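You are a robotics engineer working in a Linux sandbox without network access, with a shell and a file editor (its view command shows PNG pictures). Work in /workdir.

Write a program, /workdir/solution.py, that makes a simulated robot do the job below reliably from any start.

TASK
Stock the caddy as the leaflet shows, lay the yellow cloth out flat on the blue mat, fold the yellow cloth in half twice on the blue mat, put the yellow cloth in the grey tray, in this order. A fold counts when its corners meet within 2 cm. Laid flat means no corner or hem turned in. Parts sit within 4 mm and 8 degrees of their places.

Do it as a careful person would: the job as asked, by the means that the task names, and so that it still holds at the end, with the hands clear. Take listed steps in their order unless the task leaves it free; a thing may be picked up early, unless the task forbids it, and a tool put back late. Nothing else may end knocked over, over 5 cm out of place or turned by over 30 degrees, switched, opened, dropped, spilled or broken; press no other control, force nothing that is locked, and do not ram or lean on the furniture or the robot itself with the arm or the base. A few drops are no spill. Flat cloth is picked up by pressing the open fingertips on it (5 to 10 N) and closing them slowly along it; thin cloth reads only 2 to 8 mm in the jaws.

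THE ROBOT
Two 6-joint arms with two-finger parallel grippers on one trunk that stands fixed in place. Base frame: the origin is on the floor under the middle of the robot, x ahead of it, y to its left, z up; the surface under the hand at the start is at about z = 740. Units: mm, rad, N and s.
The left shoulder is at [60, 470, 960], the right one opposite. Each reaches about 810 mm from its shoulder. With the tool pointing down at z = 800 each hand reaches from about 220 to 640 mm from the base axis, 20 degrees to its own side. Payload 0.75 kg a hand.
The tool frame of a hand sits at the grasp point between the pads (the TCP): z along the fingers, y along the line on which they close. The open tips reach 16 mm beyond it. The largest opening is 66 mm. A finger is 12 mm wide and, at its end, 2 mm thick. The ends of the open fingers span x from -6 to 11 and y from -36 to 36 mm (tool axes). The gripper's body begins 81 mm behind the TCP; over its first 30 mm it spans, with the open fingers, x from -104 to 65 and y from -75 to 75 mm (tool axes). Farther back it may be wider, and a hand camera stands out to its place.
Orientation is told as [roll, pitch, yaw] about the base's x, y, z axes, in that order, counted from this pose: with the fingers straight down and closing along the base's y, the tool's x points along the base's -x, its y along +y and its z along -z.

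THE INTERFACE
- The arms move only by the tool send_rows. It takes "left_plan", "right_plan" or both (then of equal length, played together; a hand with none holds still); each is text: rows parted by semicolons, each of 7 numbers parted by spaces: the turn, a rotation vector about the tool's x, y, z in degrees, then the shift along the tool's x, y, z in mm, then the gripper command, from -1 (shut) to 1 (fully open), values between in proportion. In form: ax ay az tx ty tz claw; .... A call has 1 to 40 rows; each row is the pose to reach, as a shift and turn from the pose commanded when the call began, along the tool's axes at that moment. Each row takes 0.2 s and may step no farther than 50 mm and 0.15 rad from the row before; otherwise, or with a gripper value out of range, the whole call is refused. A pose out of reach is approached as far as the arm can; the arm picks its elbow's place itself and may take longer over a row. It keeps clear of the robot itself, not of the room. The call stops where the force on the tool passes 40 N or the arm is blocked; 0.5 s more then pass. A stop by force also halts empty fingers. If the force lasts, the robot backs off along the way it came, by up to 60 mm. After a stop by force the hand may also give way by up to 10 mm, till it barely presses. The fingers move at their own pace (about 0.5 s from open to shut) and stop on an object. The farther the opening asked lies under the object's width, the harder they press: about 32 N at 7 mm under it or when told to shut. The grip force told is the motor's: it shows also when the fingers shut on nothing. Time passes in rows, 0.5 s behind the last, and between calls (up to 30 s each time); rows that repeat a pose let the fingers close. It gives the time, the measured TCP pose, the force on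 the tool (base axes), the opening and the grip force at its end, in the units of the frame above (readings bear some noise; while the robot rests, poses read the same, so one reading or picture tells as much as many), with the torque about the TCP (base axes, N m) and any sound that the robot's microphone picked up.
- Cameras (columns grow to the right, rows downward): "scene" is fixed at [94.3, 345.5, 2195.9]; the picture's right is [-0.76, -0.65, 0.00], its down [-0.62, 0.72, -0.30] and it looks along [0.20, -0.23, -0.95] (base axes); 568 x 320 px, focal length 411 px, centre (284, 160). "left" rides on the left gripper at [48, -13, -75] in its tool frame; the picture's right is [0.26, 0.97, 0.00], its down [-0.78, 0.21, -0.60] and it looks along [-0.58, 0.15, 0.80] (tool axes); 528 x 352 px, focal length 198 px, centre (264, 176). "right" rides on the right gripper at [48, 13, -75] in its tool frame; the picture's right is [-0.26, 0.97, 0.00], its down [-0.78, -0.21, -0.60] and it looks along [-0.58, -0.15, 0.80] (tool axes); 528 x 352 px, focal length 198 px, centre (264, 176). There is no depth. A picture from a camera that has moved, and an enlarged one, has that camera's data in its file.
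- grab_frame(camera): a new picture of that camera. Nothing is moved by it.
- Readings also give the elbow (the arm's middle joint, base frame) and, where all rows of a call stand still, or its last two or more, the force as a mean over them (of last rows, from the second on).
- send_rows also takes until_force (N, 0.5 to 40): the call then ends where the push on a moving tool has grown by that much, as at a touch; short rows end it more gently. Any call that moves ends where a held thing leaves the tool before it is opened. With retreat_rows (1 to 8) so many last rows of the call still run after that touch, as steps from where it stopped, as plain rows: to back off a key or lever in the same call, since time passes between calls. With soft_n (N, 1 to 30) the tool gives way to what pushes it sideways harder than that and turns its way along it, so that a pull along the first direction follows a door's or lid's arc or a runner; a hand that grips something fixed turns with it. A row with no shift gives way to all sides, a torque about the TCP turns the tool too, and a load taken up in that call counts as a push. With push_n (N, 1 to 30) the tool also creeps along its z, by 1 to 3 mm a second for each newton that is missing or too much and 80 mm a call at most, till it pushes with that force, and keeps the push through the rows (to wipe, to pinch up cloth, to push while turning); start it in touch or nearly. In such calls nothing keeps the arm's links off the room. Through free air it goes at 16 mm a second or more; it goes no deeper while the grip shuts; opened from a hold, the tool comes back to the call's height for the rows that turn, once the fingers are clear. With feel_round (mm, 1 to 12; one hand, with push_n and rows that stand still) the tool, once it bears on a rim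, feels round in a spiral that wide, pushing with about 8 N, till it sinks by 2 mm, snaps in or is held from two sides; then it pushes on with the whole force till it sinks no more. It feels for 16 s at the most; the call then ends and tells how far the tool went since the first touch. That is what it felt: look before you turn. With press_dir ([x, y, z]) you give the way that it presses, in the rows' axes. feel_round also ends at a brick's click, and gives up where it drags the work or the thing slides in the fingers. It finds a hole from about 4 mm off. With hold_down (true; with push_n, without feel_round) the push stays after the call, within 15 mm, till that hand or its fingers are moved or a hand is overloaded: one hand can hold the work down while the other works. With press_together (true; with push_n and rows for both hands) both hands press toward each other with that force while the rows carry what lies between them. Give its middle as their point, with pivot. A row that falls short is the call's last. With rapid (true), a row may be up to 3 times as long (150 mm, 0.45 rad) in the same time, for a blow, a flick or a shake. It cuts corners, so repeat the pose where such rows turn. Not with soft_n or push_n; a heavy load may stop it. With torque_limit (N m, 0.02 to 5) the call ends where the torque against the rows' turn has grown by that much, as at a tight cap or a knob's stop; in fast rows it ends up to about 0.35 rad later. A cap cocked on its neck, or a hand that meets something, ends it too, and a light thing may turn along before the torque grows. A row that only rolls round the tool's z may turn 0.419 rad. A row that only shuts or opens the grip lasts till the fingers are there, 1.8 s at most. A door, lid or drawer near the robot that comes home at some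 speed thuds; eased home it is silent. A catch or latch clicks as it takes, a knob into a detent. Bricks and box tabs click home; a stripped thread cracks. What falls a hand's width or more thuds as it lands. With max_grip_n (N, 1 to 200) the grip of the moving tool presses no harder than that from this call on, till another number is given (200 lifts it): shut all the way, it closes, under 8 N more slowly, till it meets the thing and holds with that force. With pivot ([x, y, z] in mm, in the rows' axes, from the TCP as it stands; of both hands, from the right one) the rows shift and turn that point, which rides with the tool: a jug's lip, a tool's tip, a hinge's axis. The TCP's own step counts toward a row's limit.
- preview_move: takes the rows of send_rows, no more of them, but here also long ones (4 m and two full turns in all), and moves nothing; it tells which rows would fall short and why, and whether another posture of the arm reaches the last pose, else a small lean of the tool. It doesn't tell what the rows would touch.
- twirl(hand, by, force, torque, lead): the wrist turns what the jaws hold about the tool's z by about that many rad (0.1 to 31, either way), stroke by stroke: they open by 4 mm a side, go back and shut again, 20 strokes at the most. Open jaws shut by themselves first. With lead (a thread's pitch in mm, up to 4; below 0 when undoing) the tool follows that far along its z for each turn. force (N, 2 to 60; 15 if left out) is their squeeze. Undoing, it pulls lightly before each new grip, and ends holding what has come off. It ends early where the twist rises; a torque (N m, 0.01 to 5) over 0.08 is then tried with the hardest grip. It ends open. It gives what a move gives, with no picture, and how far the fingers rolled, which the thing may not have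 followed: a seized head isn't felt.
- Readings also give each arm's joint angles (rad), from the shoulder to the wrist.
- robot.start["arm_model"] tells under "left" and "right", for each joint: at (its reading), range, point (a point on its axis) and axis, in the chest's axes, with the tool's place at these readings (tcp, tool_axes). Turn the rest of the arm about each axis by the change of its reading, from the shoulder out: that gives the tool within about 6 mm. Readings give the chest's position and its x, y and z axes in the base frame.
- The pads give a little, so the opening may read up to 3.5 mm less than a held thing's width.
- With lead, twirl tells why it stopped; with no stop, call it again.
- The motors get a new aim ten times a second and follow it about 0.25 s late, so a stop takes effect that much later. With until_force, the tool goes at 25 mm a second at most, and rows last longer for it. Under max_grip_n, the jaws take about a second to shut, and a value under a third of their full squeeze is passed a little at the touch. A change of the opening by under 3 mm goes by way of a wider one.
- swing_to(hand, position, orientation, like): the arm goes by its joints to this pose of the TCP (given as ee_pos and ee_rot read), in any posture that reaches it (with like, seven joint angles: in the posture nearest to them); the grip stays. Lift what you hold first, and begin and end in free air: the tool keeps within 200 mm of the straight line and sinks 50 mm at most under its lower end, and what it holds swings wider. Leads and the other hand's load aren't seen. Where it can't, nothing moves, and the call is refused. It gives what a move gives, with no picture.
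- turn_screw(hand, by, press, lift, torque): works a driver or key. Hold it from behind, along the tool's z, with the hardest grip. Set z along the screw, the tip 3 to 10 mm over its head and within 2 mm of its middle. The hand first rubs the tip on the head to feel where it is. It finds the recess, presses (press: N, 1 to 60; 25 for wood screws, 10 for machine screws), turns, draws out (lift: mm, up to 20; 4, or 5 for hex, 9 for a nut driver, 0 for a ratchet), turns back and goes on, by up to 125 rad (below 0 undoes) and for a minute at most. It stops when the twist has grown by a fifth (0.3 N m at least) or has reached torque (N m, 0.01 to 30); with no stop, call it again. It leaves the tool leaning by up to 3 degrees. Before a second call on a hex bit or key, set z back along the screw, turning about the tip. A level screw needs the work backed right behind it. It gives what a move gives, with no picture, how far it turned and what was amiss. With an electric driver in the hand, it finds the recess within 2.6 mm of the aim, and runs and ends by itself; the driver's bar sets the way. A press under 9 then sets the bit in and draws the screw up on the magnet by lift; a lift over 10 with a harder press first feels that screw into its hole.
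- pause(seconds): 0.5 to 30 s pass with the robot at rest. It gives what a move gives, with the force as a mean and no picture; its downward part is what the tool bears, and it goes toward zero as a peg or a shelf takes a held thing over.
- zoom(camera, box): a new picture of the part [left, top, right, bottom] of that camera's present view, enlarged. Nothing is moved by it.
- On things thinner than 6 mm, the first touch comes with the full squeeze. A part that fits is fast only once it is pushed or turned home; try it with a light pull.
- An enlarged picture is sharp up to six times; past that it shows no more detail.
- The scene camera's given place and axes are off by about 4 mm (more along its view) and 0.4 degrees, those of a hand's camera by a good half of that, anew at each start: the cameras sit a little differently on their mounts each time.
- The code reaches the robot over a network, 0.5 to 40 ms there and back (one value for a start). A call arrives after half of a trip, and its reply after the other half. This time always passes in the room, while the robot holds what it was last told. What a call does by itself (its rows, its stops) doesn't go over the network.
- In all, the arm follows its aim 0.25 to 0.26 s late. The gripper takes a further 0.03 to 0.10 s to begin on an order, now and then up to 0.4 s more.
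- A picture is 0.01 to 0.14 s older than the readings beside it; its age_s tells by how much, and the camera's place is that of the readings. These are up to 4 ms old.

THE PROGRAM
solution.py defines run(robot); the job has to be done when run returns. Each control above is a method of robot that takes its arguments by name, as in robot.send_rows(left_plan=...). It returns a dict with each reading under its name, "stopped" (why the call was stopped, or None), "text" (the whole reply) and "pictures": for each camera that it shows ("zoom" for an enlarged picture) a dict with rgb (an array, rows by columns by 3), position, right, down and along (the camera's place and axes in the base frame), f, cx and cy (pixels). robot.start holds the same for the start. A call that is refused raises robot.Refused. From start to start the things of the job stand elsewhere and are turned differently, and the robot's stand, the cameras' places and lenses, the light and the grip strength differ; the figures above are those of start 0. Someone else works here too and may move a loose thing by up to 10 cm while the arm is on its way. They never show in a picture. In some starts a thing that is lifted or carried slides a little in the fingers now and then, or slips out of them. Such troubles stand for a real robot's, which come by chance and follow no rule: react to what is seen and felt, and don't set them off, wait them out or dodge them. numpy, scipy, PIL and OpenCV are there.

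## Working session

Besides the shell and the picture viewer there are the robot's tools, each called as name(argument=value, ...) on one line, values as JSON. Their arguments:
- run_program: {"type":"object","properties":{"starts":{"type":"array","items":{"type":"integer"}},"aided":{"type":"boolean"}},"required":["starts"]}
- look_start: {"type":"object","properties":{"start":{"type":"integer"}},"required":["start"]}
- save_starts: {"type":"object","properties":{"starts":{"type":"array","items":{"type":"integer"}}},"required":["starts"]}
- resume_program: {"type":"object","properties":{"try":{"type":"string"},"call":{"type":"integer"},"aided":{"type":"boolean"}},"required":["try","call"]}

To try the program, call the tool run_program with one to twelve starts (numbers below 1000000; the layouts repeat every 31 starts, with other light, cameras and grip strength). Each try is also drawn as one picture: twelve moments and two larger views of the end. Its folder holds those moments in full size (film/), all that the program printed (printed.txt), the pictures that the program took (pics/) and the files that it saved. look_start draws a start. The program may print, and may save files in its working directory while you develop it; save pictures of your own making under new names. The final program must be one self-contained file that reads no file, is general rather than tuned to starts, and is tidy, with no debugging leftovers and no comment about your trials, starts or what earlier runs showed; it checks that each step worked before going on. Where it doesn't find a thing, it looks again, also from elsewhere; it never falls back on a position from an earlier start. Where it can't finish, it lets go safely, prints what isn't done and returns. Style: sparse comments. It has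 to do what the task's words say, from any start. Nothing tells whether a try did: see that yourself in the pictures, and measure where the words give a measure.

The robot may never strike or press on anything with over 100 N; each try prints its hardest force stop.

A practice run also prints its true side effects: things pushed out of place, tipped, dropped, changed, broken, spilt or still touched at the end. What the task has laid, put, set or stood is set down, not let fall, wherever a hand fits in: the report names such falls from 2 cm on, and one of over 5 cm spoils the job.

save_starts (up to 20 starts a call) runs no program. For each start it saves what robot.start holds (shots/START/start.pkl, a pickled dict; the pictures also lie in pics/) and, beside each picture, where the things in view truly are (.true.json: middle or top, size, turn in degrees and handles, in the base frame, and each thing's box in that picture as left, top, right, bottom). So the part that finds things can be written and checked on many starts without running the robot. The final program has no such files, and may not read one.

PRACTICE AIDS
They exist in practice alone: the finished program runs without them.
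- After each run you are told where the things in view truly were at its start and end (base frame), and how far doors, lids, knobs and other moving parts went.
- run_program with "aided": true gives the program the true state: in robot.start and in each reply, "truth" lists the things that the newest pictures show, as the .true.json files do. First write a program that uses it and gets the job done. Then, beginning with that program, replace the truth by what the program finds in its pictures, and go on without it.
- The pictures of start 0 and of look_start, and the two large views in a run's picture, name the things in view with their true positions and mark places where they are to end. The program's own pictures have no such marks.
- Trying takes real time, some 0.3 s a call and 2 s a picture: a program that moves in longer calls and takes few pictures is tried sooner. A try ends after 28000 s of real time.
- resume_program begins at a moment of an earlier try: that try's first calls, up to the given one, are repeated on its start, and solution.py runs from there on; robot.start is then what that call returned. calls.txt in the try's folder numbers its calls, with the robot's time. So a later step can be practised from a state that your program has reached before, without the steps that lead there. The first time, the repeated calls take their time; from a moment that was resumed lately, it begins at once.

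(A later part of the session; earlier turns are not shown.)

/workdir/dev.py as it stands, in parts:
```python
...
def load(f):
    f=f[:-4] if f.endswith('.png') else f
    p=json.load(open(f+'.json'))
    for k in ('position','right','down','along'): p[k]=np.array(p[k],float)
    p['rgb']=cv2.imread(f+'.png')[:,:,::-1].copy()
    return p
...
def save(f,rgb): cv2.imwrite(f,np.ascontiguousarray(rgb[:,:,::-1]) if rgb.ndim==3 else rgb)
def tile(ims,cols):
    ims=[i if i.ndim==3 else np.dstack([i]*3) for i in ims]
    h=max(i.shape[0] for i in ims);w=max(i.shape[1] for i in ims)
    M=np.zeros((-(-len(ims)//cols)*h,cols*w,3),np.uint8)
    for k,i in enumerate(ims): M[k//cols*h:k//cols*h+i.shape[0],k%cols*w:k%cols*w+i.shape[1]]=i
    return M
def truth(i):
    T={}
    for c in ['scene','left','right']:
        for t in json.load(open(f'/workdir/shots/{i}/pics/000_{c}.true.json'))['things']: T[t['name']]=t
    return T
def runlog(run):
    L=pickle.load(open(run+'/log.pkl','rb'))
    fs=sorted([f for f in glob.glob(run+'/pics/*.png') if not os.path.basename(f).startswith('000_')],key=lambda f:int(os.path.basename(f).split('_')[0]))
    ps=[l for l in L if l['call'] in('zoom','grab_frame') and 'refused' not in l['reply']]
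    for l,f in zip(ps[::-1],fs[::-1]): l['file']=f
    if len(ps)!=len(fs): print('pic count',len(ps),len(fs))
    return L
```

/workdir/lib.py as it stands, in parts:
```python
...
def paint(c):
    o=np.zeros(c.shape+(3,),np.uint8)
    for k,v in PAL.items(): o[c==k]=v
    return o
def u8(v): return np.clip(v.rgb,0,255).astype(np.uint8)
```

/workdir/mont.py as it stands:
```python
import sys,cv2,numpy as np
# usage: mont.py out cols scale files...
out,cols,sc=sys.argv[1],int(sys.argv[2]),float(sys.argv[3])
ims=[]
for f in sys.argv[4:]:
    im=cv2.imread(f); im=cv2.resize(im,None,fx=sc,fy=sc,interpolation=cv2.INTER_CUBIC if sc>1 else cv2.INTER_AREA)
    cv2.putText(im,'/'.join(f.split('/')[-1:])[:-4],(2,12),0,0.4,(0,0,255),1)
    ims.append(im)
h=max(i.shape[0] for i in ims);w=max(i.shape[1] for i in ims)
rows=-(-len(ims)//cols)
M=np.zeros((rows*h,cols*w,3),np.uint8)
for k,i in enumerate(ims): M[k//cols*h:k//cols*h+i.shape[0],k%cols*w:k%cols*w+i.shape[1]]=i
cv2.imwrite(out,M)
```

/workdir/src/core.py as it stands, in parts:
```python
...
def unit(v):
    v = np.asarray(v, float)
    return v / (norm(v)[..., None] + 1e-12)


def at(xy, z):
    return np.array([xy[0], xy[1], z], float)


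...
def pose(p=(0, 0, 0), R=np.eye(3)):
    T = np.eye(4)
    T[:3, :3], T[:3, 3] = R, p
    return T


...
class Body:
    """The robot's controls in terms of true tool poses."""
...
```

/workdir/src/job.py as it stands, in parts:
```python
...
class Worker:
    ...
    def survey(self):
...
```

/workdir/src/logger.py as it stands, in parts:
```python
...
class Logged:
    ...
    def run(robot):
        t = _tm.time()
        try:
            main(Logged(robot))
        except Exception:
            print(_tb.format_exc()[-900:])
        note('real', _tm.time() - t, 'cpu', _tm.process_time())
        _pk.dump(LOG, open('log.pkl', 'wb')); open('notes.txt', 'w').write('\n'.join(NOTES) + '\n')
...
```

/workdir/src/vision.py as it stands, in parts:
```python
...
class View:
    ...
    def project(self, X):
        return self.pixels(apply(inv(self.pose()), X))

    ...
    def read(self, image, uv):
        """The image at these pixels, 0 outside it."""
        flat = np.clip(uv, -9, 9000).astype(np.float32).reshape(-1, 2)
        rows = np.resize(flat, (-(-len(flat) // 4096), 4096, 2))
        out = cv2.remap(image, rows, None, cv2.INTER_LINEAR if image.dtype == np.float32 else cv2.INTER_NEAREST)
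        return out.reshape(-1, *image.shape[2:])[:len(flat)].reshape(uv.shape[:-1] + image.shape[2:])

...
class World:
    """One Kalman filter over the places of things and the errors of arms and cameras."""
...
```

```bash
cd /workdir && cat src/job.py src/logger.py src/exp2.py; cat dev.py lib.py last.sh; cat src/expl.py
```

```text
# ---------------------------------------------------------------- looking round

HIGH = TABLE + 290


class Worker:
    def __init__(self, body, world):
        self.body, self.world = body, world

    def travel(self, arm, T, **options):
        """Go to T by a way above everything on the bench."""
        A = arm.goal
        for height in (0, 60, 120, 170, 230, 300):
            z = max(TABLE + height, min(A[2, 3], T[2, 3]))
            up, over = (shifted(P, max(0, z - P[2, 3]) * UP) for P in (A, T))
            way = [up] + arm.route(up, over)
            if min(self.room(arm, P, OPEN) for P in way) > 22:
                break
        return self.body.move(arm, *way, T, **{'speed': 230., 'rest': 1, **options})

    def room(self, arm, T, gap, ignore=()):
        """The least distance of hand and forearm, at this pose, from the things."""
        return self.world.clearance(np.vstack(arm.shape(arm.joints_for(T), gap)[:9]), ignore)

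    def park(self, arm):
        self.travel(arm, arm.pointing(at(arm.shoulder[:2] * [1, 1.35] + [270, 0], HIGH)))

    def find_mat(self):
        world = self.world
        for arm in (None, self.body.left):
            if arm:
                self.park(arm)
            view = world.look('scene')
            if world.search(world.mat, [view]) and world.fit(view, world.mat):
                return view
        raise Failed('the blue mat was not found')

    def calibrate(self, arm):
        """Look at the mat in several postures to learn how arm and camera truly stand."""
        world, views, fitted = self.world, [], 0
        out = toward(arm.bearing(world.mat.xy))
        distance = norm(world.mat.xy - arm.shoulder[:2])
        for back, aside, z, spin, lean in ((170, 0, 400, 0, -.2), (90, 110, 300, -1.3, -.1),
                                           (90, -110, 300, 1.3, -.1), (260, 0, 220, 0, .25)):
            p = at(arm.shoulder[:2] + out * min(distance - back, 500) + perp(out) * aside, TABLE + z)
            self.travel(arm, arm.pointing(p, arm.bearing(p) + spin, lean), opening=OPEN)
            views.append(world.look(arm.side))
            fitted += bool(world.fit(views[-1], world.mat))
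        if fitted < 2:
            raise Failed('the %s hand camera does not find the mat' % arm.side)
        return views

    def sweep(self, arm, stations):
        views = []
        for bearing, distance, spin in stations:
            bearing *= np.sign(arm.shoulder[1])
            p = at(arm.shoulder[:2] + toward(bearing) * distance, HIGH + 20)
            self.travel(arm, arm.pointing(p, bearing + spin), opening=OPEN)
            views.append(self.world.look(arm.side))
        return views

    def locate(self, thing, views, near=None):
        world = self.world
        if not world.search(thing, views, near):
            return False
        return isinstance(thing, Leaflet) or any([world.fit(view, thing, .4) for view in views])

    def survey(self):
        body, world = self.body, self.world
        self.park(body.right)
        scene = self.find_mat()
        views = self.calibrate(body.left)
        views += self.sweep(body.left, [(-.5, 520, .3), (0, 480, -.4), (0, 250, -.3)])
        views = views[::-1] + [scene, world.look('scene')]
        for thing in world.things[1:]:
            self.locate(thing, views)
        return views
import pickle as _pk, time as _tm, traceback as _tb
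LOG = []
NOTES = []
def note(*a):
    NOTES.append('[%d] ' % len(LOG) + ' '.join(np.array2string(x, precision=2, suppress_small=True, max_line_width=200).replace('\n', '') if isinstance(x, np.ndarray) else '%.2f' % x if isinstance(x, float) else str(x) for x in a))
def keep(**k):
    LOG[-1].setdefault('extra', {}).update(k)
class Logged:
    def __init__(s, r):
        s._r = r; s.start = r.start; s.Refused = r.Refused
    def __getattr__(s, n):
        def f(**k):
            t = _tm.time()
            try:
                a = getattr(s._r, n)(**k)
            except s.Refused as e:
                LOG.append(dict(call=n, args=k, reply={'refused': str(e)}, real=0)); raise
            LOG.append(dict(call=n, args=k, reply={x: y for x, y in a.items() if x != 'pictures'}, real=_tm.time() - t))
            return a
        return f
def logged(main):
    def run(robot):
        t = _tm.time()
        try:
            main(Logged(robot))
        except Exception:
            print(_tb.format_exc()[-900:])
        note('real', _tm.time() - t, 'cpu', _tm.process_time())
        _pk.dump(LOG, open('log.pkl', 'wb')); open('notes.txt', 'w').write('\n'.join(NOTES) + '\n')
    return run
@logged
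def run(robot):
    b=Body(robot);w=World(b);k=Worker(b,w)
    k.survey()
    T={t['name']:t for l in LOG for t in l['reply'].get('truth',[])}
    for t in w.things:
        u=T.get(t.name,T['cleaning caddy']);c=u.get('centre',u.get('top'))
        if t.base is not None: note(t.name,t.pose[:3,3],t.xy-c[:2],np.degrees(t.yaw),u['yaw'])
    for p in w.parts:
        for s,back,z in ((0,90,20),(1.5,0,35),(-1.5,50,50)):
            y=b.left.bearing(p.xy)+s
            P=b.left.tips_at(at(p.xy-toward(y)*back,TABLE+p.height+z),y)
            if k.room(b.left,P,66)>15 and b.left.reaches(P):
                k.travel(b.left,P);v=w.zoom('left',apply(p.pose,block((0,-30,30,-30,30),(p.height,-30,30,-30,30),(2,2,2))));w.fit(v,p);keep(part=p.name)
    for s in (0,1.5,-1.5):
        y=b.left.bearing(w.caddy.xy)+s
        k.travel(b.left,b.left.tips_at(at(w.caddy.xy,TABLE+170),y));w.fit(w.look('left'),w.caddy)
    note(w.x[:33])
import json,cv2,numpy as np,pickle,glob,os
def load(f):
    f=f[:-4] if f.endswith('.png') else f
    p=json.load(open(f+'.json'))
    for k in ('position','right','down','along'): p[k]=np.array(p[k],float)
    p['rgb']=cv2.imread(f+'.png')[:,:,::-1].copy()
    return p
def proj(p,X):
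    d=np.array(X,float)-p['position']
    z=d@p['along']
    return np.stack([d@p['right']/z*p['f']+p['cx'],d@p['down']/z*p['f']+p['cy']],-1)
def rect(p,c,z,half,res,yaw=0):
    a=np.arange(-half,half,res)
    U,V=np.meshgrid(a,-a)
    cs,sn=np.cos(yaw),np.sin(yaw)
    X=np.stack([c[0]+cs*U-sn*V,c[1]+sn*U+cs*V,np.full_like(U,z)],-1)
    uv=proj(p,X).astype(np.float32)-.5
    return cv2.remap(p['rgb'],uv[...,0],uv[...,1],cv2.INTER_CUBIC)
def save(f,rgb): cv2.imwrite(f,np.ascontiguousarray(rgb[:,:,::-1]) if rgb.ndim==3 else rgb)
def tile(ims,cols):
    ims=[i if i.ndim==3 else np.dstack([i]*3) for i in ims]
    h=max(i.shape[0] for i in ims);w=max(i.shape[1] for i in ims)
    M=np.zeros((-(-len(ims)//cols)*h,cols*w,3),np.uint8)
    for k,i in enumerate(ims): M[k//cols*h:k//cols*h+i.shape[0],k%cols*w:k%cols*w+i.shape[1]]=i
    return M
def truth(i):
    T={}
    for c in ['scene','left','right']:
        for t in json.load(open(f'/workdir/shots/{i}/pics/000_{c}.true.json'))['things']: T[t['name']]=t
    return T
def runlog(run):
    L=pickle.load(open(run+'/log.pkl','rb'))
    fs=sorted([f for f in glob.glob(run+'/pics/*.png') if not os.path.basename(f).startswith('000_')],key=lambda f:int(os.path.basename(f).split('_')[0]))
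    ps=[l for l in L if l['call'] in('zoom','grab_frame') and 'refused' not in l['reply']]
    for l,f in zip(ps[::-1],fs[::-1]): l['file']=f
    if len(ps)!=len(fs): print('pic count',len(ps),len(fs))
    return L
from dev import *
for _f in ('core','vision','job','stock','cloth','logger'):
    if os.path.exists(f'/workdir/src/{_f}.py'): exec(compile(open(f'/workdir/src/{_f}.py').read(),f'/workdir/src/{_f}.py','exec'))
np.set_printoptions(precision=2,suppress=True,linewidth=200)
class Fake:
    Refused=Exception
    def __init__(s,start): s.start=start
PAL={0:(255,0,255),BENCH:(60,120,90),MAT:(60,70,150),DARK:(40,40,40),PALE:(220,220,220),RED:(255,0,0),BLUE:(0,160,255),YELLOW:(255,230,0),BROWN:(150,80,20),GREEN:(0,255,0),OTHER:(255,150,150)}
def paint(c):
    o=np.zeros(c.shape+(3,),np.uint8)
    for k,v in PAL.items(): o[c==k]=v
    return o
def u8(v): return np.clip(v.rgb,0,255).astype(np.uint8)
#!/bin/bash
# last.sh n cols scale : notes and montage of the last n runs
cd /workdir; fs=""
for r in $(ls -dtr runs/* | tail -$1); do echo $r; cat $r/notes.txt; fs="$fs $(ls $r/pics/*.png | grep -v /000_)"; done
python3 mont.py v/a.png $2 $3 $fs
import os
def sproj(p,X):
    d=np.array(X,float)-p['position']
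    return np.array([d@p['right'],d@p['down']])/(d@p['along'])*p['f']+[p['cx'],p['cy']]
def tip(a,p,yaw=None,lean=0.):
    P=a.pointing(np.array(p,float)+[0,0,TIP],yaw,lean); return pose(p-TIP*P[:3,2],P[:3,:3])
def near(a,p,yaw):
    b=a.bearing(p); return b+wrap(yaw-b,np.pi)
def setup(r):
    global robot,b,T,sc,m,R,L
    robot=r
    b=Body(robot); T={t['name']:t for t in robot.start['truth']}
    sc=robot.start['pictures']['scene']
    m=np.array(T['blue mat']['top']);R=b.right;L=b.left
def tc(z):
    c=[t for t in z['truth'] if t['name']=='yellow cloth']
    if c: note('cloth',np.array(c[0]['own_corners']).astype(int),c[0]['lies_open'],c[0]['top_z']); return np.array(c[0]['own_corners'])
def look(X,r=85):
    u,v=sproj(sc,X);u=np.clip(u,r,568-r);v=np.clip(v,r,320-r)
    return tc(robot.zoom(camera='scene',box=[int(u-r),int(v-r),int(u+r),int(v+r)]))
def st(tag,a): note(tag,a.tool[:3,3],'aim',a.aim[:3,3],'F',a.force,'gap',a.gap,b.reply['stopped'],b.reply['time_s'])
def pinch(P,op=30):
    b.follow({a:[shifted(T,[0,0,100])] for a,T in P.items()},opening=op,speed=220)
    b.follow({a:[shifted(T,[0,0,-10])] for a,T in P.items()},speed=70,rest=2)
    for a in P: st('press',a)
    b.jaws(list(P),0,6,2)
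    for a in P: st('closed',a)
def resume(r,n):
    now=r.start;r.start=_pk.load(open(f'/workdir/shots/{n}/start.pkl','rb'))
    import json
    r.start['truth']=json.load(open(f'/workdir/shots/{n}/pics/000_scene.true.json'))['things']
    setup(r);b.take(r.pause(seconds=.5))
    for a in (L,R): a.aim=a.goal=a.read;a.opening=0. if a.gap<9 else min(a.gap,66.)
```

run_program(starts=[0,6,18], aided=true)

```text
start 0: the program ran to its end; ended at 100 s after 41 calls; force stops 0; side effects: none; picture: runs/010_start0/film.png
truly, at the start (base frame, mm): cleaning caddy middle [337.0, 392.0, 757.0], turned -90.0 degrees; alcohol dispenser middle [497.0, 369.0, 789.0], turned 37.0 degrees; flux remover can middle [498.0, 217.0, 804.0], turned -12.0 degrees; lacquer bottle middle [482.0, 449.0, 786.0], turned 27.0 degrees; swab tube middle [571.0, 330.0, 792.0], turned 67.0 degrees; flux bottle middle [430.0, 539.0, 790.0], turned 180.0 degrees; solder tube middle [517.0, 121.0, 782.0], turned 8.0 degrees; yellow cloth middle [602.0, -264.0, 756.0], its own corners [[558.0, -303.0, 741.0], [620.0, -352.0, 751.0], [721.0, -196.0, 741.0], [554.0, -226.0, 747.0]], 27% lying open; blue mat top [425.0, 60.0, 742.0], turned -90.0 degrees; clean tray top [358.0, -275.0, 744.0], turned -90.0 degrees; grey tray middle [358.0, -275.0, 750.0], turned -90.0 degrees
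truly, at the end (base frame, mm): cleaning caddy middle [337.0, 392.0, 757.0], turned -90.0 degrees; alcohol dispenser middle [497.0, 369.0, 789.0], turned 37.0 degrees; flux remover can middle [498.0, 217.0, 804.0], turned -12.0 degrees; lacquer bottle middle [482.0, 449.0, 786.0], turned 27.0 degrees; swab tube middle [571.0, 330.0, 792.0], turned 67.0 degrees; flux bottle middle [430.0, 539.0, 790.0], turned 180.0 degrees; solder tube middle [517.0, 121.0, 782.0], turned 8.0 degrees; yellow cloth middle [602.0, -264.0, 756.0], its own corners [[558.0, -303.0, 741.0], [620.0, -352.0, 751.0], [721.0, -196.0, 741.0], [554.0, -226.0, 747.0]], 27% lying open; blue mat top [425.0, 60.0, 742.0], turned -90.0 degrees; clean tray top [358.0, -275.0, 744.0], turned -90.0 degrees; leaflet middle [792.0, 42.0, 873.0], turned -93.0 degrees
Traceback (most recent call last):
  File "solution.py", line 919, in run
    main(Logged(robot))
    ~~~~^^^^^^^^^^^^^^^
  File "solution.py", line 935, in run
    y=b.left.bearing(p.xy)+s
                     ^^^^
  File "solution.py", line 482, in xy
    return self.pose[:2, 3]
           ^^^^^^^^^
  File "solution.py", line 478, in pose
    return self.holder.tool @ self.local() if self.holder else self.local()
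                                                               ~~~~~~~~~~^^
  File "solution.py", line 474, in local
    return self.base @ nudge((self.world.x if x is None else x)[self.slot])
           ~~~~~~~~~~^~~~~~~~~~~~~~~~~~~~~~~~~~~~~~~~~~~~~~~~~~~~~~~~~~~~~~
ValueError: matmul: Input operand 0 does not have enough dimensions (has 0, gufunc core with signature (n?,k),(k,m?)->(n?,m?) requires 1)

start 6: the program ran to its end; ended at 100 s after 41 calls; force stops 0; side effects: none; picture: runs/010_start6/film.png
truly, at the start (base frame, mm): cleaning caddy middle [384.0, 315.0, 757.0], turned 178.0 degrees; alcohol dispenser middle [609.0, 276.0, 789.0], turned 121.0 degrees; flux remover can middle [726.0, 336.0, 802.0], turned -114.0 degrees; lacquer bottle middle [476.0, 54.0, 788.0], turned 116.0 degrees; swab tube middle [520.0, 231.0, 792.0], turned 147.0 degrees; flux bottle middle [282.0, 458.0, 790.0], turned -61.0 degrees; solder tube middle [268.0, 65.0, 782.0], turned -11.0 degrees; yellow cloth middle [624.0, -411.0, 756.0], its own corners [[578.0, -442.0, 741.0], [622.0, -503.0, 754.0], [723.0, -362.0, 741.0], [593.0, -348.0, 741.0]], 31% lying open; blue mat top [425.0, -40.0, 742.0], turned -90.0 degrees; clean tray top [358.0, -375.0, 744.0], turned -90.0 degrees; grey tray middle [358.0, -375.0, 750.0], turned -90.0 degrees
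truly, at the end (base frame, mm): cleaning caddy middle [384.0, 315.0, 757.0], turned 178.0 degrees; alcohol dispenser middle [609.0, 276.0, 789.0], turned 121.0 degrees; flux remover can middle [726.0, 336.0, 802.0], turned -114.0 degrees; lacquer bottle middle [476.0, 54.0, 788.0], turned 116.0 degrees; swab tube middle [520.0, 231.0, 792.0], turned 147.0 degrees; flux bottle middle [282.0, 458.0, 790.0], turned -61.0 degrees; solder tube middle [268.0, 65.0, 782.0], turned -11.0 degrees; yellow cloth middle [624.0, -411.0, 756.0], its own corners [[578.0, -442.0, 741.0], [622.0, -503.0, 754.0], [723.0, -362.0, 741.0], [593.0, -348.0, 741.0]], 31% lying open; blue mat top [425.0, -40.0, 742.0], turned -90.0 degrees; clean tray top [358.0, -375.0, 744.0], turned -90.0 degrees; grey tray middle [358.0, -375.0, 750.0], turned -90.0 degrees; leaflet middle [812.0, -51.0, 873.0], turned -89.0 degrees
Traceback (most recent call last):
  File "solution.py", line 919, in run
    main(Logged(robot))
    ~~~~^^^^^^^^^^^^^^^
  File "solution.py", line 935, in run
    y=b.left.bearing(p.xy)+s
                     ^^^^
  File "solution.py", line 482, in xy
    return self.pose[:2, 3]
           ^^^^^^^^^
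  File "solution.py", line 478, in pose
    return self.holder.tool @ self.local() if self.holder else self.local()
                                                               ~~~~~~~~~~^^
  File "solution.py", line 474, in local
    return self.base @ nudge((self.world.x if x is None else x)[self.slot])
           ~~~~~~~~~~^~~~~~~~~~~~~~~~~~~~~~~~~~~~~~~~~~~~~~~~~~~~~~~~~~~~~~
ValueError: matmul: Input operand 0 does not have enough dimensions (has 0, gufunc core with signature (n?,k),(k,m?)->(n?,m?) requires 1)

start 18: the program ran to its end; ended at 93 s after 39 calls; force stops 0; side effects: none; picture: runs/010_start18/film.png
truly, at the start (base frame, mm): cleaning caddy middle [408.0, 450.0, 757.0], turned -71.0 degrees; alcohol dispenser middle [630.0, 523.0, 789.0], turned -150.0 degrees; flux remover can middle [704.0, 309.0, 802.0], turned -93.0 degrees; lacquer bottle middle [317.0, 261.0, 786.0], turned 11.0 degrees; swab tube middle [417.0, 99.0, 794.0], turned -24.0 degrees; flux bottle middle [531.0, 101.0, 792.0], turned -18.0 degrees; solder tube middle [769.0, 362.0, 780.0], turned -66.0 degrees; yellow cloth middle [599.0, -358.0, 756.0], its own corners [[551.0, -399.0, 740.0], [622.0, -437.0, 750.0], [680.0, -252.0, 741.0], [541.0, -348.0, 746.0]], 27% lying open; blue mat top [425.0, 10.0, 742.0], turned -90.0 degrees; clean tray top [358.0, -325.0, 744.0], turned -90.0 degrees; grey tray middle [358.0, -325.0, 750.0], turned -90.0 degrees
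truly, at the end (base frame, mm): cleaning caddy middle [408.0, 450.0, 757.0], turned -71.0 degrees; alcohol dispenser middle [630.0, 523.0, 789.0], turned -150.0 degrees; flux remover can middle [704.0, 309.0, 802.0], turned -93.0 degrees; lacquer bottle middle [317.0, 261.0, 786.0], turned 11.0 degrees; swab tube middle [417.0, 99.0, 794.0], turned -24.0 degrees; flux bottle middle [531.0, 101.0, 792.0], turned -18.0 degrees; solder tube middle [769.0, 362.0, 780.0], turned -66.0 degrees; yellow cloth middle [599.0, -358.0, 756.0], its own corners [[551.0, -399.0, 740.0], [622.0, -437.0, 750.0], [680.0, -252.0, 741.0], [541.0, -348.0, 746.0]], 27% lying open; blue mat top [425.0, 10.0, 742.0], turned -90.0 degrees; clean tray top [358.0, -325.0, 744.0], turned -90.0 degrees; leaflet middle [739.0, 44.0, 873.0], turned -89.0 degrees; grey tray middle [358.0, -325.0, 750.0], turned -90.0 degrees
Traceback (most recent call last):
  File "solution.py", line 919, in run
    main(Logged(robot))
    ~~~~^^^^^^^^^^^^^^^
  File "solution.py", line 935, in run
    y=b.left.bearing(p.xy)+s
                     ^^^^
  File "solution.py", line 482, in xy
    return self.pose[:2, 3]
           ^^^^^^^^^
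  File "solution.py", line 478, in pose
    return self.holder.tool @ self.local() if self.holder else self.local()
                                                               ~~~~~~~~~~^^
  File "solution.py", line 474, in local
    return self.base @ nudge((self.world.x if x is None else x)[self.slot])
           ~~~~~~~~~~^~~~~~~~~~~~~~~~~~~~~~~~~~~~~~~~~~~~~~~~~~~~~~~~~~~~~~
ValueError: matmul: Input operand 0 does not have enough dimensions (has 0, gufunc core with signature (n?,k),(k,m?)->(n?,m?) requires 1)
```

```bash
cd /workdir; grep -v '\] fit' runs/010_start*/notes.txt | cut -c6-; grep 'fit' runs/010_start0/notes.txt | head -30; python3 mont.py v/a.png 3 0.9 $(ls runs/010_start6/pics/*.png | grep -v /000_)
```

```text
010_start0/notes.txt:[2] search blue mat [410.  62.] 0.00 0.81 244
010_start0/notes.txt:[17] search grey tray [ 350. -280.] 0.00 0.86 1896
010_start0/notes.txt:[17] search leaflet [792.  32.] -2.86 0.93 2893
010_start0/notes.txt:[17] search caddy [332. 392.] -90.00 1.75 234
010_start0/notes.txt:[17] search alcohol dispenser [492. 364.] 0.00 0.91 13378
010_start0/notes.txt:[17] search flux remover can [496. 212.] 0.00 0.67 91
010_start0/notes.txt:[17] search lacquer bottle [480. 444.] 0.00 0.75 111
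010_start0/notes.txt:[17] search swab tube [568. 328.] 0.00 0.92 1973
010_start0/notes.txt:[17] search flux bottle [424. 532.] 0.00 0.35 48
010_start0/notes.txt:[17] search solder tube [516. 116.] 0.00 0.40 19
010_start0/notes.txt:[17] blue mat [420.25  56.24 740.  ] [-4.75 -3.76] -0.32 -90.00
010_start0/notes.txt:[17] grey tray [ 351.61 -283.35  740.  ] [  14.61 -675.35] -0.40 -90.00
010_start0/notes.txt:[17] leaflet [792.  32. 740.] [  0. -10.] -2.86 -93.00
010_start0/notes.txt:[17] caddy [334.32 389.22 739.4 ] [-2.68 -2.78] -90.38 -90.00
010_start0/notes.txt:[17] alcohol dispenser [494.48 365.66 740.13] [-2.52 -3.34] 0.00 37.00
010_start0/notes.txt:[17] flux remover can [494.38 213.08 742.12] [-3.62 -3.92] -0.00 -12.00
010_start0/notes.txt:[17] lacquer bottle [480.86 445.64 739.95] [-1.14 -3.36] -0.00 27.00
010_start0/notes.txt:[17] swab tube [568.8  326.38 739.99] [-2.2  -3.62] 0.00 67.00
010_start0/notes.txt:[17] solder tube [513.83 116.64 741.94] [-3.17 -4.36] 0.00 8.00
010_start0/notes.txt:[41] real 90.72 cpu 11.14
010_start18/notes.txt:[2] search blue mat [416.   8.] 0.00 0.72 347
010_start18/notes.txt:[17] search grey tray [ 344. -334.] 0.00 0.85 2394
010_start18/notes.txt:[17] search leaflet [736.  40.] -0.00 0.91 3343
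010_start18/notes.txt:[17] search caddy [404. 446.] -70.00 1.72 483
010_start18/notes.txt:[17] search alcohol dispenser [628. 520.] 0.00 0.97 14716
010_start18/notes.txt:[17] search flux remover can [700. 304.] 0.00 0.69 142
010_start18/notes.txt:[17] search lacquer bottle [312. 260.] 0.00 0.75 90
010_start18/notes.txt:[17] search swab tube [412.  96.] 0.00 0.78 1873
010_start18/notes.txt:[17] search flux bottle [724. 308.] 0.00 0.34 102
010_start18/notes.txt:[17] search solder tube [768. 356.] 0.00 0.76 66
010_start18/notes.txt:[17] blue mat [417.79   6.53 740.  ] [-7.21 -3.47] -0.53 -90.00
010_start18/notes.txt:[17] grey tray [ 348.72 -345.36  740.  ] [ -9.28 -20.36] -0.40 -90.00
010_start18/notes.txt:[17] leaflet [736.  40. 740.] [-3. -4.] 0.00 -89.00
010_start18/notes.txt:[17] caddy [404.06 447.06 739.99] [-3.94 -2.94] -71.82 -71.00
010_start18/notes.txt:[17] alcohol dispenser [628.38 519.44 740.02] [-1.62 -3.56] 0.00 -150.00
010_start18/notes.txt:[17] flux remover can [701.56 303.74 740.03] [-2.44 -5.26] -0.00 -93.00
010_start18/notes.txt:[17] lacquer bottle [312.43 259.04 740.09] [-4.57 -1.96] -0.00 11.00
010_start18/notes.txt:[17] swab tube [411.22  95.69 742.09] [-5.78 -3.31] -0.00 -24.00
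010_start18/notes.txt:[17] solder tube [767.06 355.85 739.89] [-1.94 -6.15] 0.00 -66.00
010_start18/notes.txt:[39] real 91.22 cpu 11.94
010_start6/notes.txt:[2] search blue mat [410. -28.] 0.00 0.75 418
010_start6/notes.txt:[17] search grey tray [ 350. -370.] 0.00 0.91 1742
010_start6/notes.txt:[17] search leaflet [808. -40.] -0.00 0.88 2544
010_start6/notes.txt:[17] search caddy [380. 320.] 175.00 1.66 621
010_start6/notes.txt:[17] search alcohol dispenser [604. 280.] 0.00 0.90 14394
010_start6/notes.txt:[17] search flux remover can [724. 340.] 0.00 0.70 220
010_start6/notes.txt:[17] search lacquer bottle [472.  56.] 0.00 0.93 143
010_start6/notes.txt:[17] search swab tube [516. 232.] 0.00 0.95 2642
010_start6/notes.txt:[17] search flux bottle [284. 460.] 0.00 0.31 62
010_start6/notes.txt:[17] search solder tube [264.  64.] 0.00 0.52 31
010_start6/notes.txt:[17] blue mat [420.21 -36.73 740.  ] [-4.79  3.27] -0.15 -90.00
010_start6/notes.txt:[17] grey tray [ 353.01 -384.75  740.  ] [-4.99 -9.75] -0.20 -90.00
010_start6/notes.txt:[17] leaflet [808. -40. 740.] [ 424. -355.] 0.00 178.00
010_start6/notes.txt:[17] caddy [380.12 319.39 739.04] [-3.88  4.39] 177.49 178.00
010_start6/notes.txt:[17] alcohol dispenser [605.98 279.56 739.97] [-3.02  3.56] -0.00 121.00
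010_start6/notes.txt:[17] flux remover can [724.49 339.14 740.  ] [-1.51  3.14] -0.00 -114.00
010_start6/notes.txt:[17] lacquer bottle [472.21  56.24 742.04] [-3.79  2.24] 0.00 116.00
010_start6/notes.txt:[17] swab tube [516.69 234.31 739.91] [-3.31  3.31] 0.00 147.00
010_start6/notes.txt:[17] solder tube [264.04  67.75 742.15] [-3.96  2.75] 0.00 -11.00
010_start6/notes.txt:[41] real 93.64 cpu 12.30
[2] fit blue mat scene 143 / 143 rms 0.07 y 1.09 d [ 1.64 -0.65 -0.    0.    0.   -0.34]
[4] fit blue mat left 123 / 123 rms 0.09 y 2.94 d [ 7.46 -0.5  -0.    0.    0.   -0.08]
[6] fit blue mat left 139 / 139 rms 0.08 y 1.75 d [ 2.19 -2.51  0.    0.    0.   -0.14]
[8] fit blue mat left 117 / 129 rms 0.11 y 0.84 d [ 0.62 -0.37 -0.   -0.    0.    0.03]
[10] fit blue mat left 112 / 116 rms 0.07 y 1.06 d [ 0.43 -0.21 -0.    0.    0.   -0.01]
[17] fit grey tray left 30 / 42 rms 0.35 y 0.55 d [ 2.26 -0.76  0.    0.   -0.   -0.76]
[17] fit grey tray left 100 / 172 rms 0.49 y 1.55 d [-1.26  0.73 -0.    0.   -0.    0.14]
[17] fit grey tray left 37 / 55 rms 0.13 y 1.11 d [ 0.14 -0.15  0.    0.   -0.   -0.06]
[17] fit grey tray scene 155 / 172 rms 0.65 y 1.12 d [ 0.31 -0.73 -0.    0.    0.    0.09]
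[17] fit grey tray scene 162 / 172 rms 0.55 y 0.97 d [ 0.19 -0.73 -0.    0.    0.    0.05]
[17] fit caddy left 307 / 307 rms 0.32 y 0.74 d [ 1.54  1.94 -0.32  0.08  0.05 -0.38]
[17] fit caddy left 209 / 209 rms 0.36 y 0.94 d [ 0.48  0.78 -0.14 -0.1  -0.08  0.06]
[17] fit caddy left 110 / 134 rms 0.34 y 0.93 d [-0.02  0.12  0.2  -0.08 -0.12 -0.04]
[17] fit caddy left 29 / 32 rms 0.16 y 0.75 d [ 0.17  0.02 -0.06 -0.02 -0.04 -0.05]
[17] fit caddy left 304 / 304 rms 0.35 y 0.54 d [-0.03 -0.11  0.03 -0.03 -0.01  0.  ]
[17] fit caddy scene 102 / 103 rms 0.24 y 0.66 d [-0.08 -0.12 -0.02  0.02 -0.01  0.02]
[17] fit caddy scene 181 / 184 rms 0.20 y 0.25 d [-0.03  0.   -0.01 -0.   -0.    0.  ]
[17] fit alcohol dispenser left 94 / 98 rms 0.25 y 0.70 d [ 2.59  1.42  0.02 -0.01  0.   -0.  ]
[17] fit alcohol dispenser left 90 / 91 rms 0.28 y 0.96 d [-0.46  0.06  0.08  0.01  0.01 -0.  ]
[17] fit alcohol dispenser left 88 / 92 rms 0.36 y 0.22 d [-0.03 -0.01  0.02  0.    0.   -0.  ]
[17] fit alcohol dispenser left 83 / 95 rms 0.35 y 0.79 d [ 0.09  0.2   0.02  0.01 -0.01 -0.  ]
[17] fit alcohol dispenser left 22 / 22 rms 0.54 y 1.30 d [-0.14  0.15  0.03  0.01  0.01  0.  ]
[17] fit alcohol dispenser left 92 / 95 rms 0.33 y 0.36 d [ 0.05  0.03  0.01  0.   -0.   -0.  ]
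[17] fit alcohol dispenser scene 91 / 91 rms 0.19 y 0.43 d [ 0.06 -0.03  0.    0.    0.    0.  ]
[17] fit alcohol dispenser scene 91 / 91 rms 0.21 y 0.38 d [ 0.04 -0.03  0.    0.    0.    0.  ]
[17] fit flux remover can left 121 / 137 rms 0.38 y 0.53 d [-1.82  0.39 -0.04  0.01  0.    0.  ]
[17] fit flux remover can left 34 / 122 rms 0.20 y 0.64 d [-0.02  0.34  0.01 -0.01 -0.    0.  ]
[17] fit flux remover can left 117 / 145 rms 0.38 y 1.36 d [ 0.16  0.73  0.11 -0.01 -0.01 -0.  ]
[17] fit flux remover can left 57 / 123 rms 0.19 y 0.41 d [-0.1  -0.04 -0.02 -0.   -0.01  0.  ]
[17] fit flux remover can left 19 / 20 rms 0.15 y 1.03 d [ 0.14  0.07  0.03  0.01 -0.01  0.  ]
```

View /workdir/v/a.png

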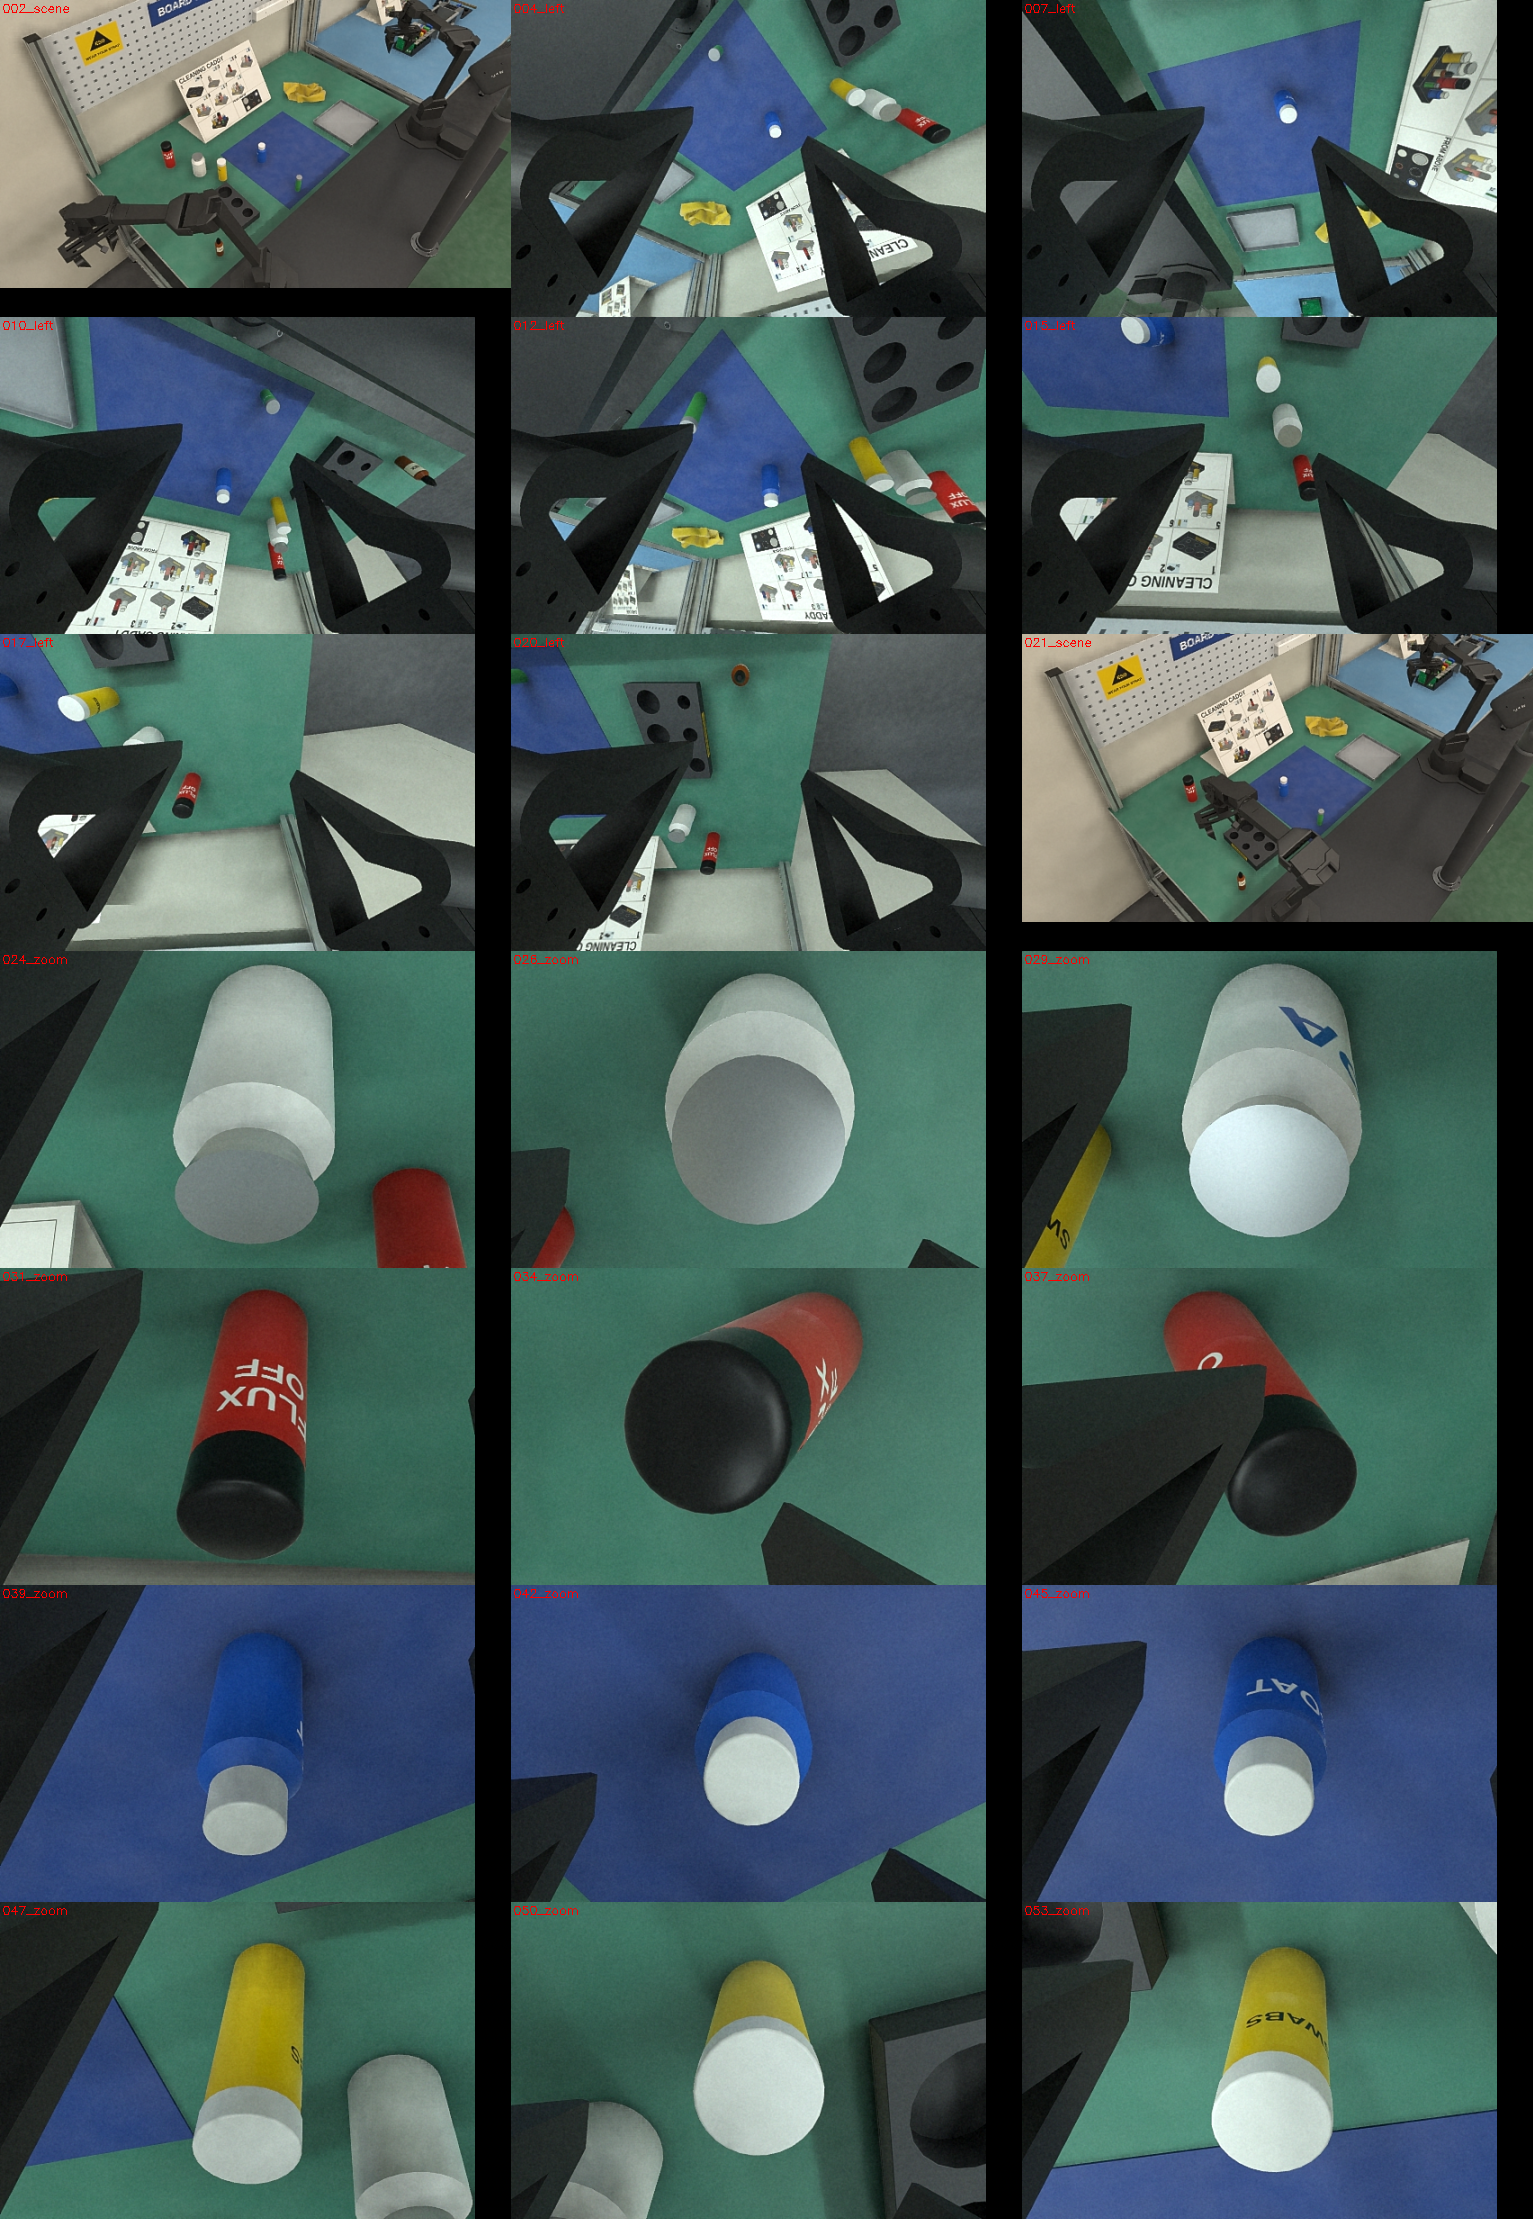

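```bash
cd /workdir && ls -l --time-style=full-iso runs/010_start*/log.pkl runs/010_start*/pics/002* ; ls runs/010_start0 runs/010_start0/pics | head -30; cat runs/010_start0/calls.txt | cut -c1-100 | head -45; python3 -c "
from dev import *
L=runlog('runs/010_start0')
for l in L[:20]: print(l['call'],round(l['real'],2),l['reply'].get('time_s'))
print(L[3]['reply'].keys())
"
```

```text
-rw-r--r-- 1 agent agent 131958 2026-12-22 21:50:41.573509008 +0000 runs/010_start0/log.pkl
-rw-r--r-- 1 agent agent    195 1970-01-01 00:00:00.000000000 +0000 runs/010_start0/pics/002_scene.json
-rw-r--r-- 1 agent agent 310067 1970-01-01 00:00:00.000000000 +0000 runs/010_start0/pics/002_scene.png
-rw-r--r-- 1 agent agent 129948 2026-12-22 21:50:42.080534621 +0000 runs/010_start18/log.pkl
-rw-r--r-- 1 agent agent    193 1970-01-01 00:00:00.000000000 +0000 runs/010_start18/pics/002_scene.json
-rw-r--r-- 1 agent agent 248105 1970-01-01 00:00:00.000000000 +0000 runs/010_start18/pics/002_scene.png
-rw-r--r-- 1 agent agent 137645 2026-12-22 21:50:44.462045004 +0000 runs/010_start6/log.pkl
-rw-r--r-- 1 agent agent    198 1970-01-01 00:00:00.000000000 +0000 runs/010_start6/pics/002_scene.json
-rw-r--r-- 1 agent agent 282565 1970-01-01 00:00:00.000000000 +0000 runs/010_start6/pics/002_scene.png
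runs/010_start0:
calls.txt
film
film.png
log.pkl
notes.txt
pics
printed.txt
solution.py

runs/010_start0/pics:
000_left.json
000_left.png
000_right.json
000_right.png
000_scene.json
000_scene.png
002_scene.json
002_scene.png
004_left.json
004_left.png
007_left.json
007_left.png
010_left.json
010_left.png
012_left.json
012_left.png
015_left.json
015_left.png
017_left.json
1 3.8 s send_rows
2 3.8 s grab_frame
3 6.7 s send_rows
4 6.7 s grab_frame
5 10.4 s send_rows
6 10.4 s grab_frame
7 16.5 s send_rows
8 16.5 s grab_frame
9 20.1 s send_rows
10 20.2 s grab_frame
11 23.0 s send_rows
12 23.1 s grab_frame
13 25.7 s send_rows
14 25.7 s grab_frame
15 28.1 s send_rows
16 28.1 s grab_frame
17 28.2 s grab_frame
18 39.1 s send_rows
19 39.1 s zoom
20 43.2 s send_rows
21 43.2 s zoom
22 50.5 s send_rows
23 50.5 s zoom
24 55.0 s send_rows
25 55.0 s zoom
26 59.1 s send_rows
27 59.1 s zoom
28 66.4 s send_rows
29 66.5 s zoom
30 72.6 s send_rows
31 72.6 s zoom
32 76.7 s send_rows
33 76.7 s zoom
34 84.0 s send_rows
35 84.0 s zoom
36 88.5 s send_rows
37 88.5 s zoom
38 92.6 s send_rows
39 92.6 s zoom
40 99.9 s send_rows
41 100.0 s zoom
send_rows 2.46 3.8
grab_frame 0.53 None
send_rows 1.7 6.7
grab_frame 0.7 None
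send_rows 2.15 10.4
grab_frame 0.63 None
send_rows 3.57 16.5
grab_frame 0.69 None
send_rows 2.05 20.1
grab_frame 0.59 None
send_rows 1.82 23.0
grab_frame 0.69 None
send_rows 2.05 25.7
grab_frame 0.57 None
send_rows 1.74 28.1
grab_frame 0.66 None
grab_frame 0.46 None
send_rows 5.42 39.1
zoom 0.67 None
send_rows 2.74 43.2
dict_keys(['stopped', 'text', 'taken', 'truth'])
```

```bash
cd /workdir && cat >> lib.py <<'E'
class Replay:
    """hands back a run's replies whatever is asked"""
    class Refused(Exception): pass
    def __init__(s,run):
        s.L=runlog(run);s.k=0
        if os.path.exists(run+'/start.pkl'):
            s.start=pickle.load(open(run+'/start.pkl','rb'))
            s.start['pictures']={c:load(f'{run}/pics/000_{c}') for c in('scene','left','right')}
        else: s.start=pickle.load(open(f"/workdir/shots/{run.split('start')[-1]}/start.pkl",'rb'))
    def __getattr__(s,n):
        def f(**k):
            if s.k>=len(s.L): raise StopIteration
            l=s.L[s.k];s.k+=1
            assert (l['call'] in('zoom','grab_frame'))==(n in('zoom','grab_frame')),(s.k,l['call'],n)
            a=dict(l['reply'])
            if 'refused' in a: raise s.Refused(a['refused'])
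            if 'file' in l: p=load(l['file']);a['pictures']={'zoom':p,l['args']['camera']:p}
            return a
        return f
def overlay(v,w):
    im=u8(v).copy()
    if hasattr(w,'debug'):
        for (x,y),g in zip(*w.debug): cv2.circle(im,(int(x*16),int(y*16)),14,(0,255,0) if g else (255,0,255),-1,cv2.LINE_AA,4)
    return im
E
python3 - <<'E'
import re
s=open('/workdir/src/logger.py').read()
s=s.replace("        t = _tm.time()\n        try:\n            main(","        t = _tm.time()\n        _pk.dump({k: v for k, v in robot.start.items() if k != 'pictures'}, open('start.pkl', 'wb'))\n        try:\n            main(")
open('/workdir/src/logger.py','w').write(s)
E
cat > an8.py <<'E'
from lib import *
ims=[]
for n in (0,6,18):
    r=Replay(f'runs/010_start{n}');b=Body(r);w=World(b);k=Worker(b,w)
    views=k.survey()
    c=truth(n)['flux bottle']['centre']
    for v in views:
        u=v.project(np.array(c,float))
        if (u>0).all() and (u<v.size).all():
            M=np.float32([[4,0,80-4*u[0]],[0,4,80-4*u[1]]])
            ims+=[np.hstack([cv2.warpAffine(i,M,(160,160),flags=cv2.INTER_NEAREST) for i in (u8(v),paint(v.classes))])]
            for z in (8,30,55):
                e=unit((v.pose()[:3,3]-c)*[1,1,0]);rgb=v.read(v.rgb,v.project(at(c,740+z)+13*e+at(w.parts[0].xy-truth(n)['alcohol dispenser']['centre'][:2],0))[None])[0];lg=np.log(rgb+8)
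                print(rgb.astype(int),np.array([lg[0]-lg[1],lg[2]-lg[1]]),end=' ')
            print()
save('v/a.png',tile(ims,4))
E
python3 an8.py
```

```text
[65 62 44] [ 0.05 -0.29] [76 47 27] [ 0.43 -0.43] [95 65 42] [ 0.34 -0.38] 
[24 25 23] [-0.01 -0.05] [23 23 22] [ 0.01 -0.01] [24 23 23] [ 0.02 -0.  ] 
[52 33 19] [ 0.37 -0.43] [74 41 22] [ 0.51 -0.48] [84 45 22] [ 0.55 -0.57] 
[72 72 53] [ 0.01 -0.28] [77 52 32] [ 0.35 -0.4 ] [96 57 35] [ 0.47 -0.42] 
[63 58 54] [ 0.08 -0.06] [63 57 54] [ 0.09 -0.05] [62 56 54] [ 0.09 -0.03] 
[133 114  88] [ 0.15 -0.24] [142 110  81] [ 0.24 -0.28] [128  84  53] [ 0.39 -0.41] 
[44 26  9] [ 0.42 -0.69] [61 37 19] [ 0.41 -0.52] [162 157 127] [ 0.03 -0.2 ] 
[72 43 23] [ 0.43 -0.51] [161 136 111] [ 0.16 -0.19] [187 158 129] [ 0.16 -0.19] 
[76 45 23] [ 0.46 -0.52] [172 144 118] [ 0.17 -0.19] [200 168 139] [ 0.16 -0.18] 
[33 33 29] [-0.02 -0.1 ] [33 34 29] [-0.02 -0.12] [33 33 27] [-0.01 -0.14] 
[49 25 20] [ 0.54 -0.14] [68 35 24] [ 0.56 -0.28] [75 38 23] [ 0.59 -0.39] 
[64 41 49] [0.37 0.15] [79 42 42] [ 0.54 -0.01] [89 48 41] [ 0.55 -0.14] 
[65 30 21] [ 0.65 -0.26] [87 50 36] [ 0.48 -0.28] [126  98  81] [ 0.23 -0.17] 
[63 30 21] [ 0.62 -0.26] [139 122 108] [ 0.13 -0.11] [163 149 132] [ 0.09 -0.12] 
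[65 38 47] [0.45 0.18] [73 39 42] [0.54 0.07] [86 45 38] [ 0.58 -0.12] 
[76 41 39] [ 0.53 -0.05] [146 127 113] [ 0.13 -0.11] [152 130 110] [ 0.15 -0.15] 
[81 52 49] [ 0.4  -0.04] [167 150 136] [ 0.1  -0.09] [117  77  53] [ 0.39 -0.33] 
[80 52 48] [ 0.39 -0.05] [163 148 133] [ 0.09 -0.1 ] [116  77  53] [ 0.38 -0.33] 
```

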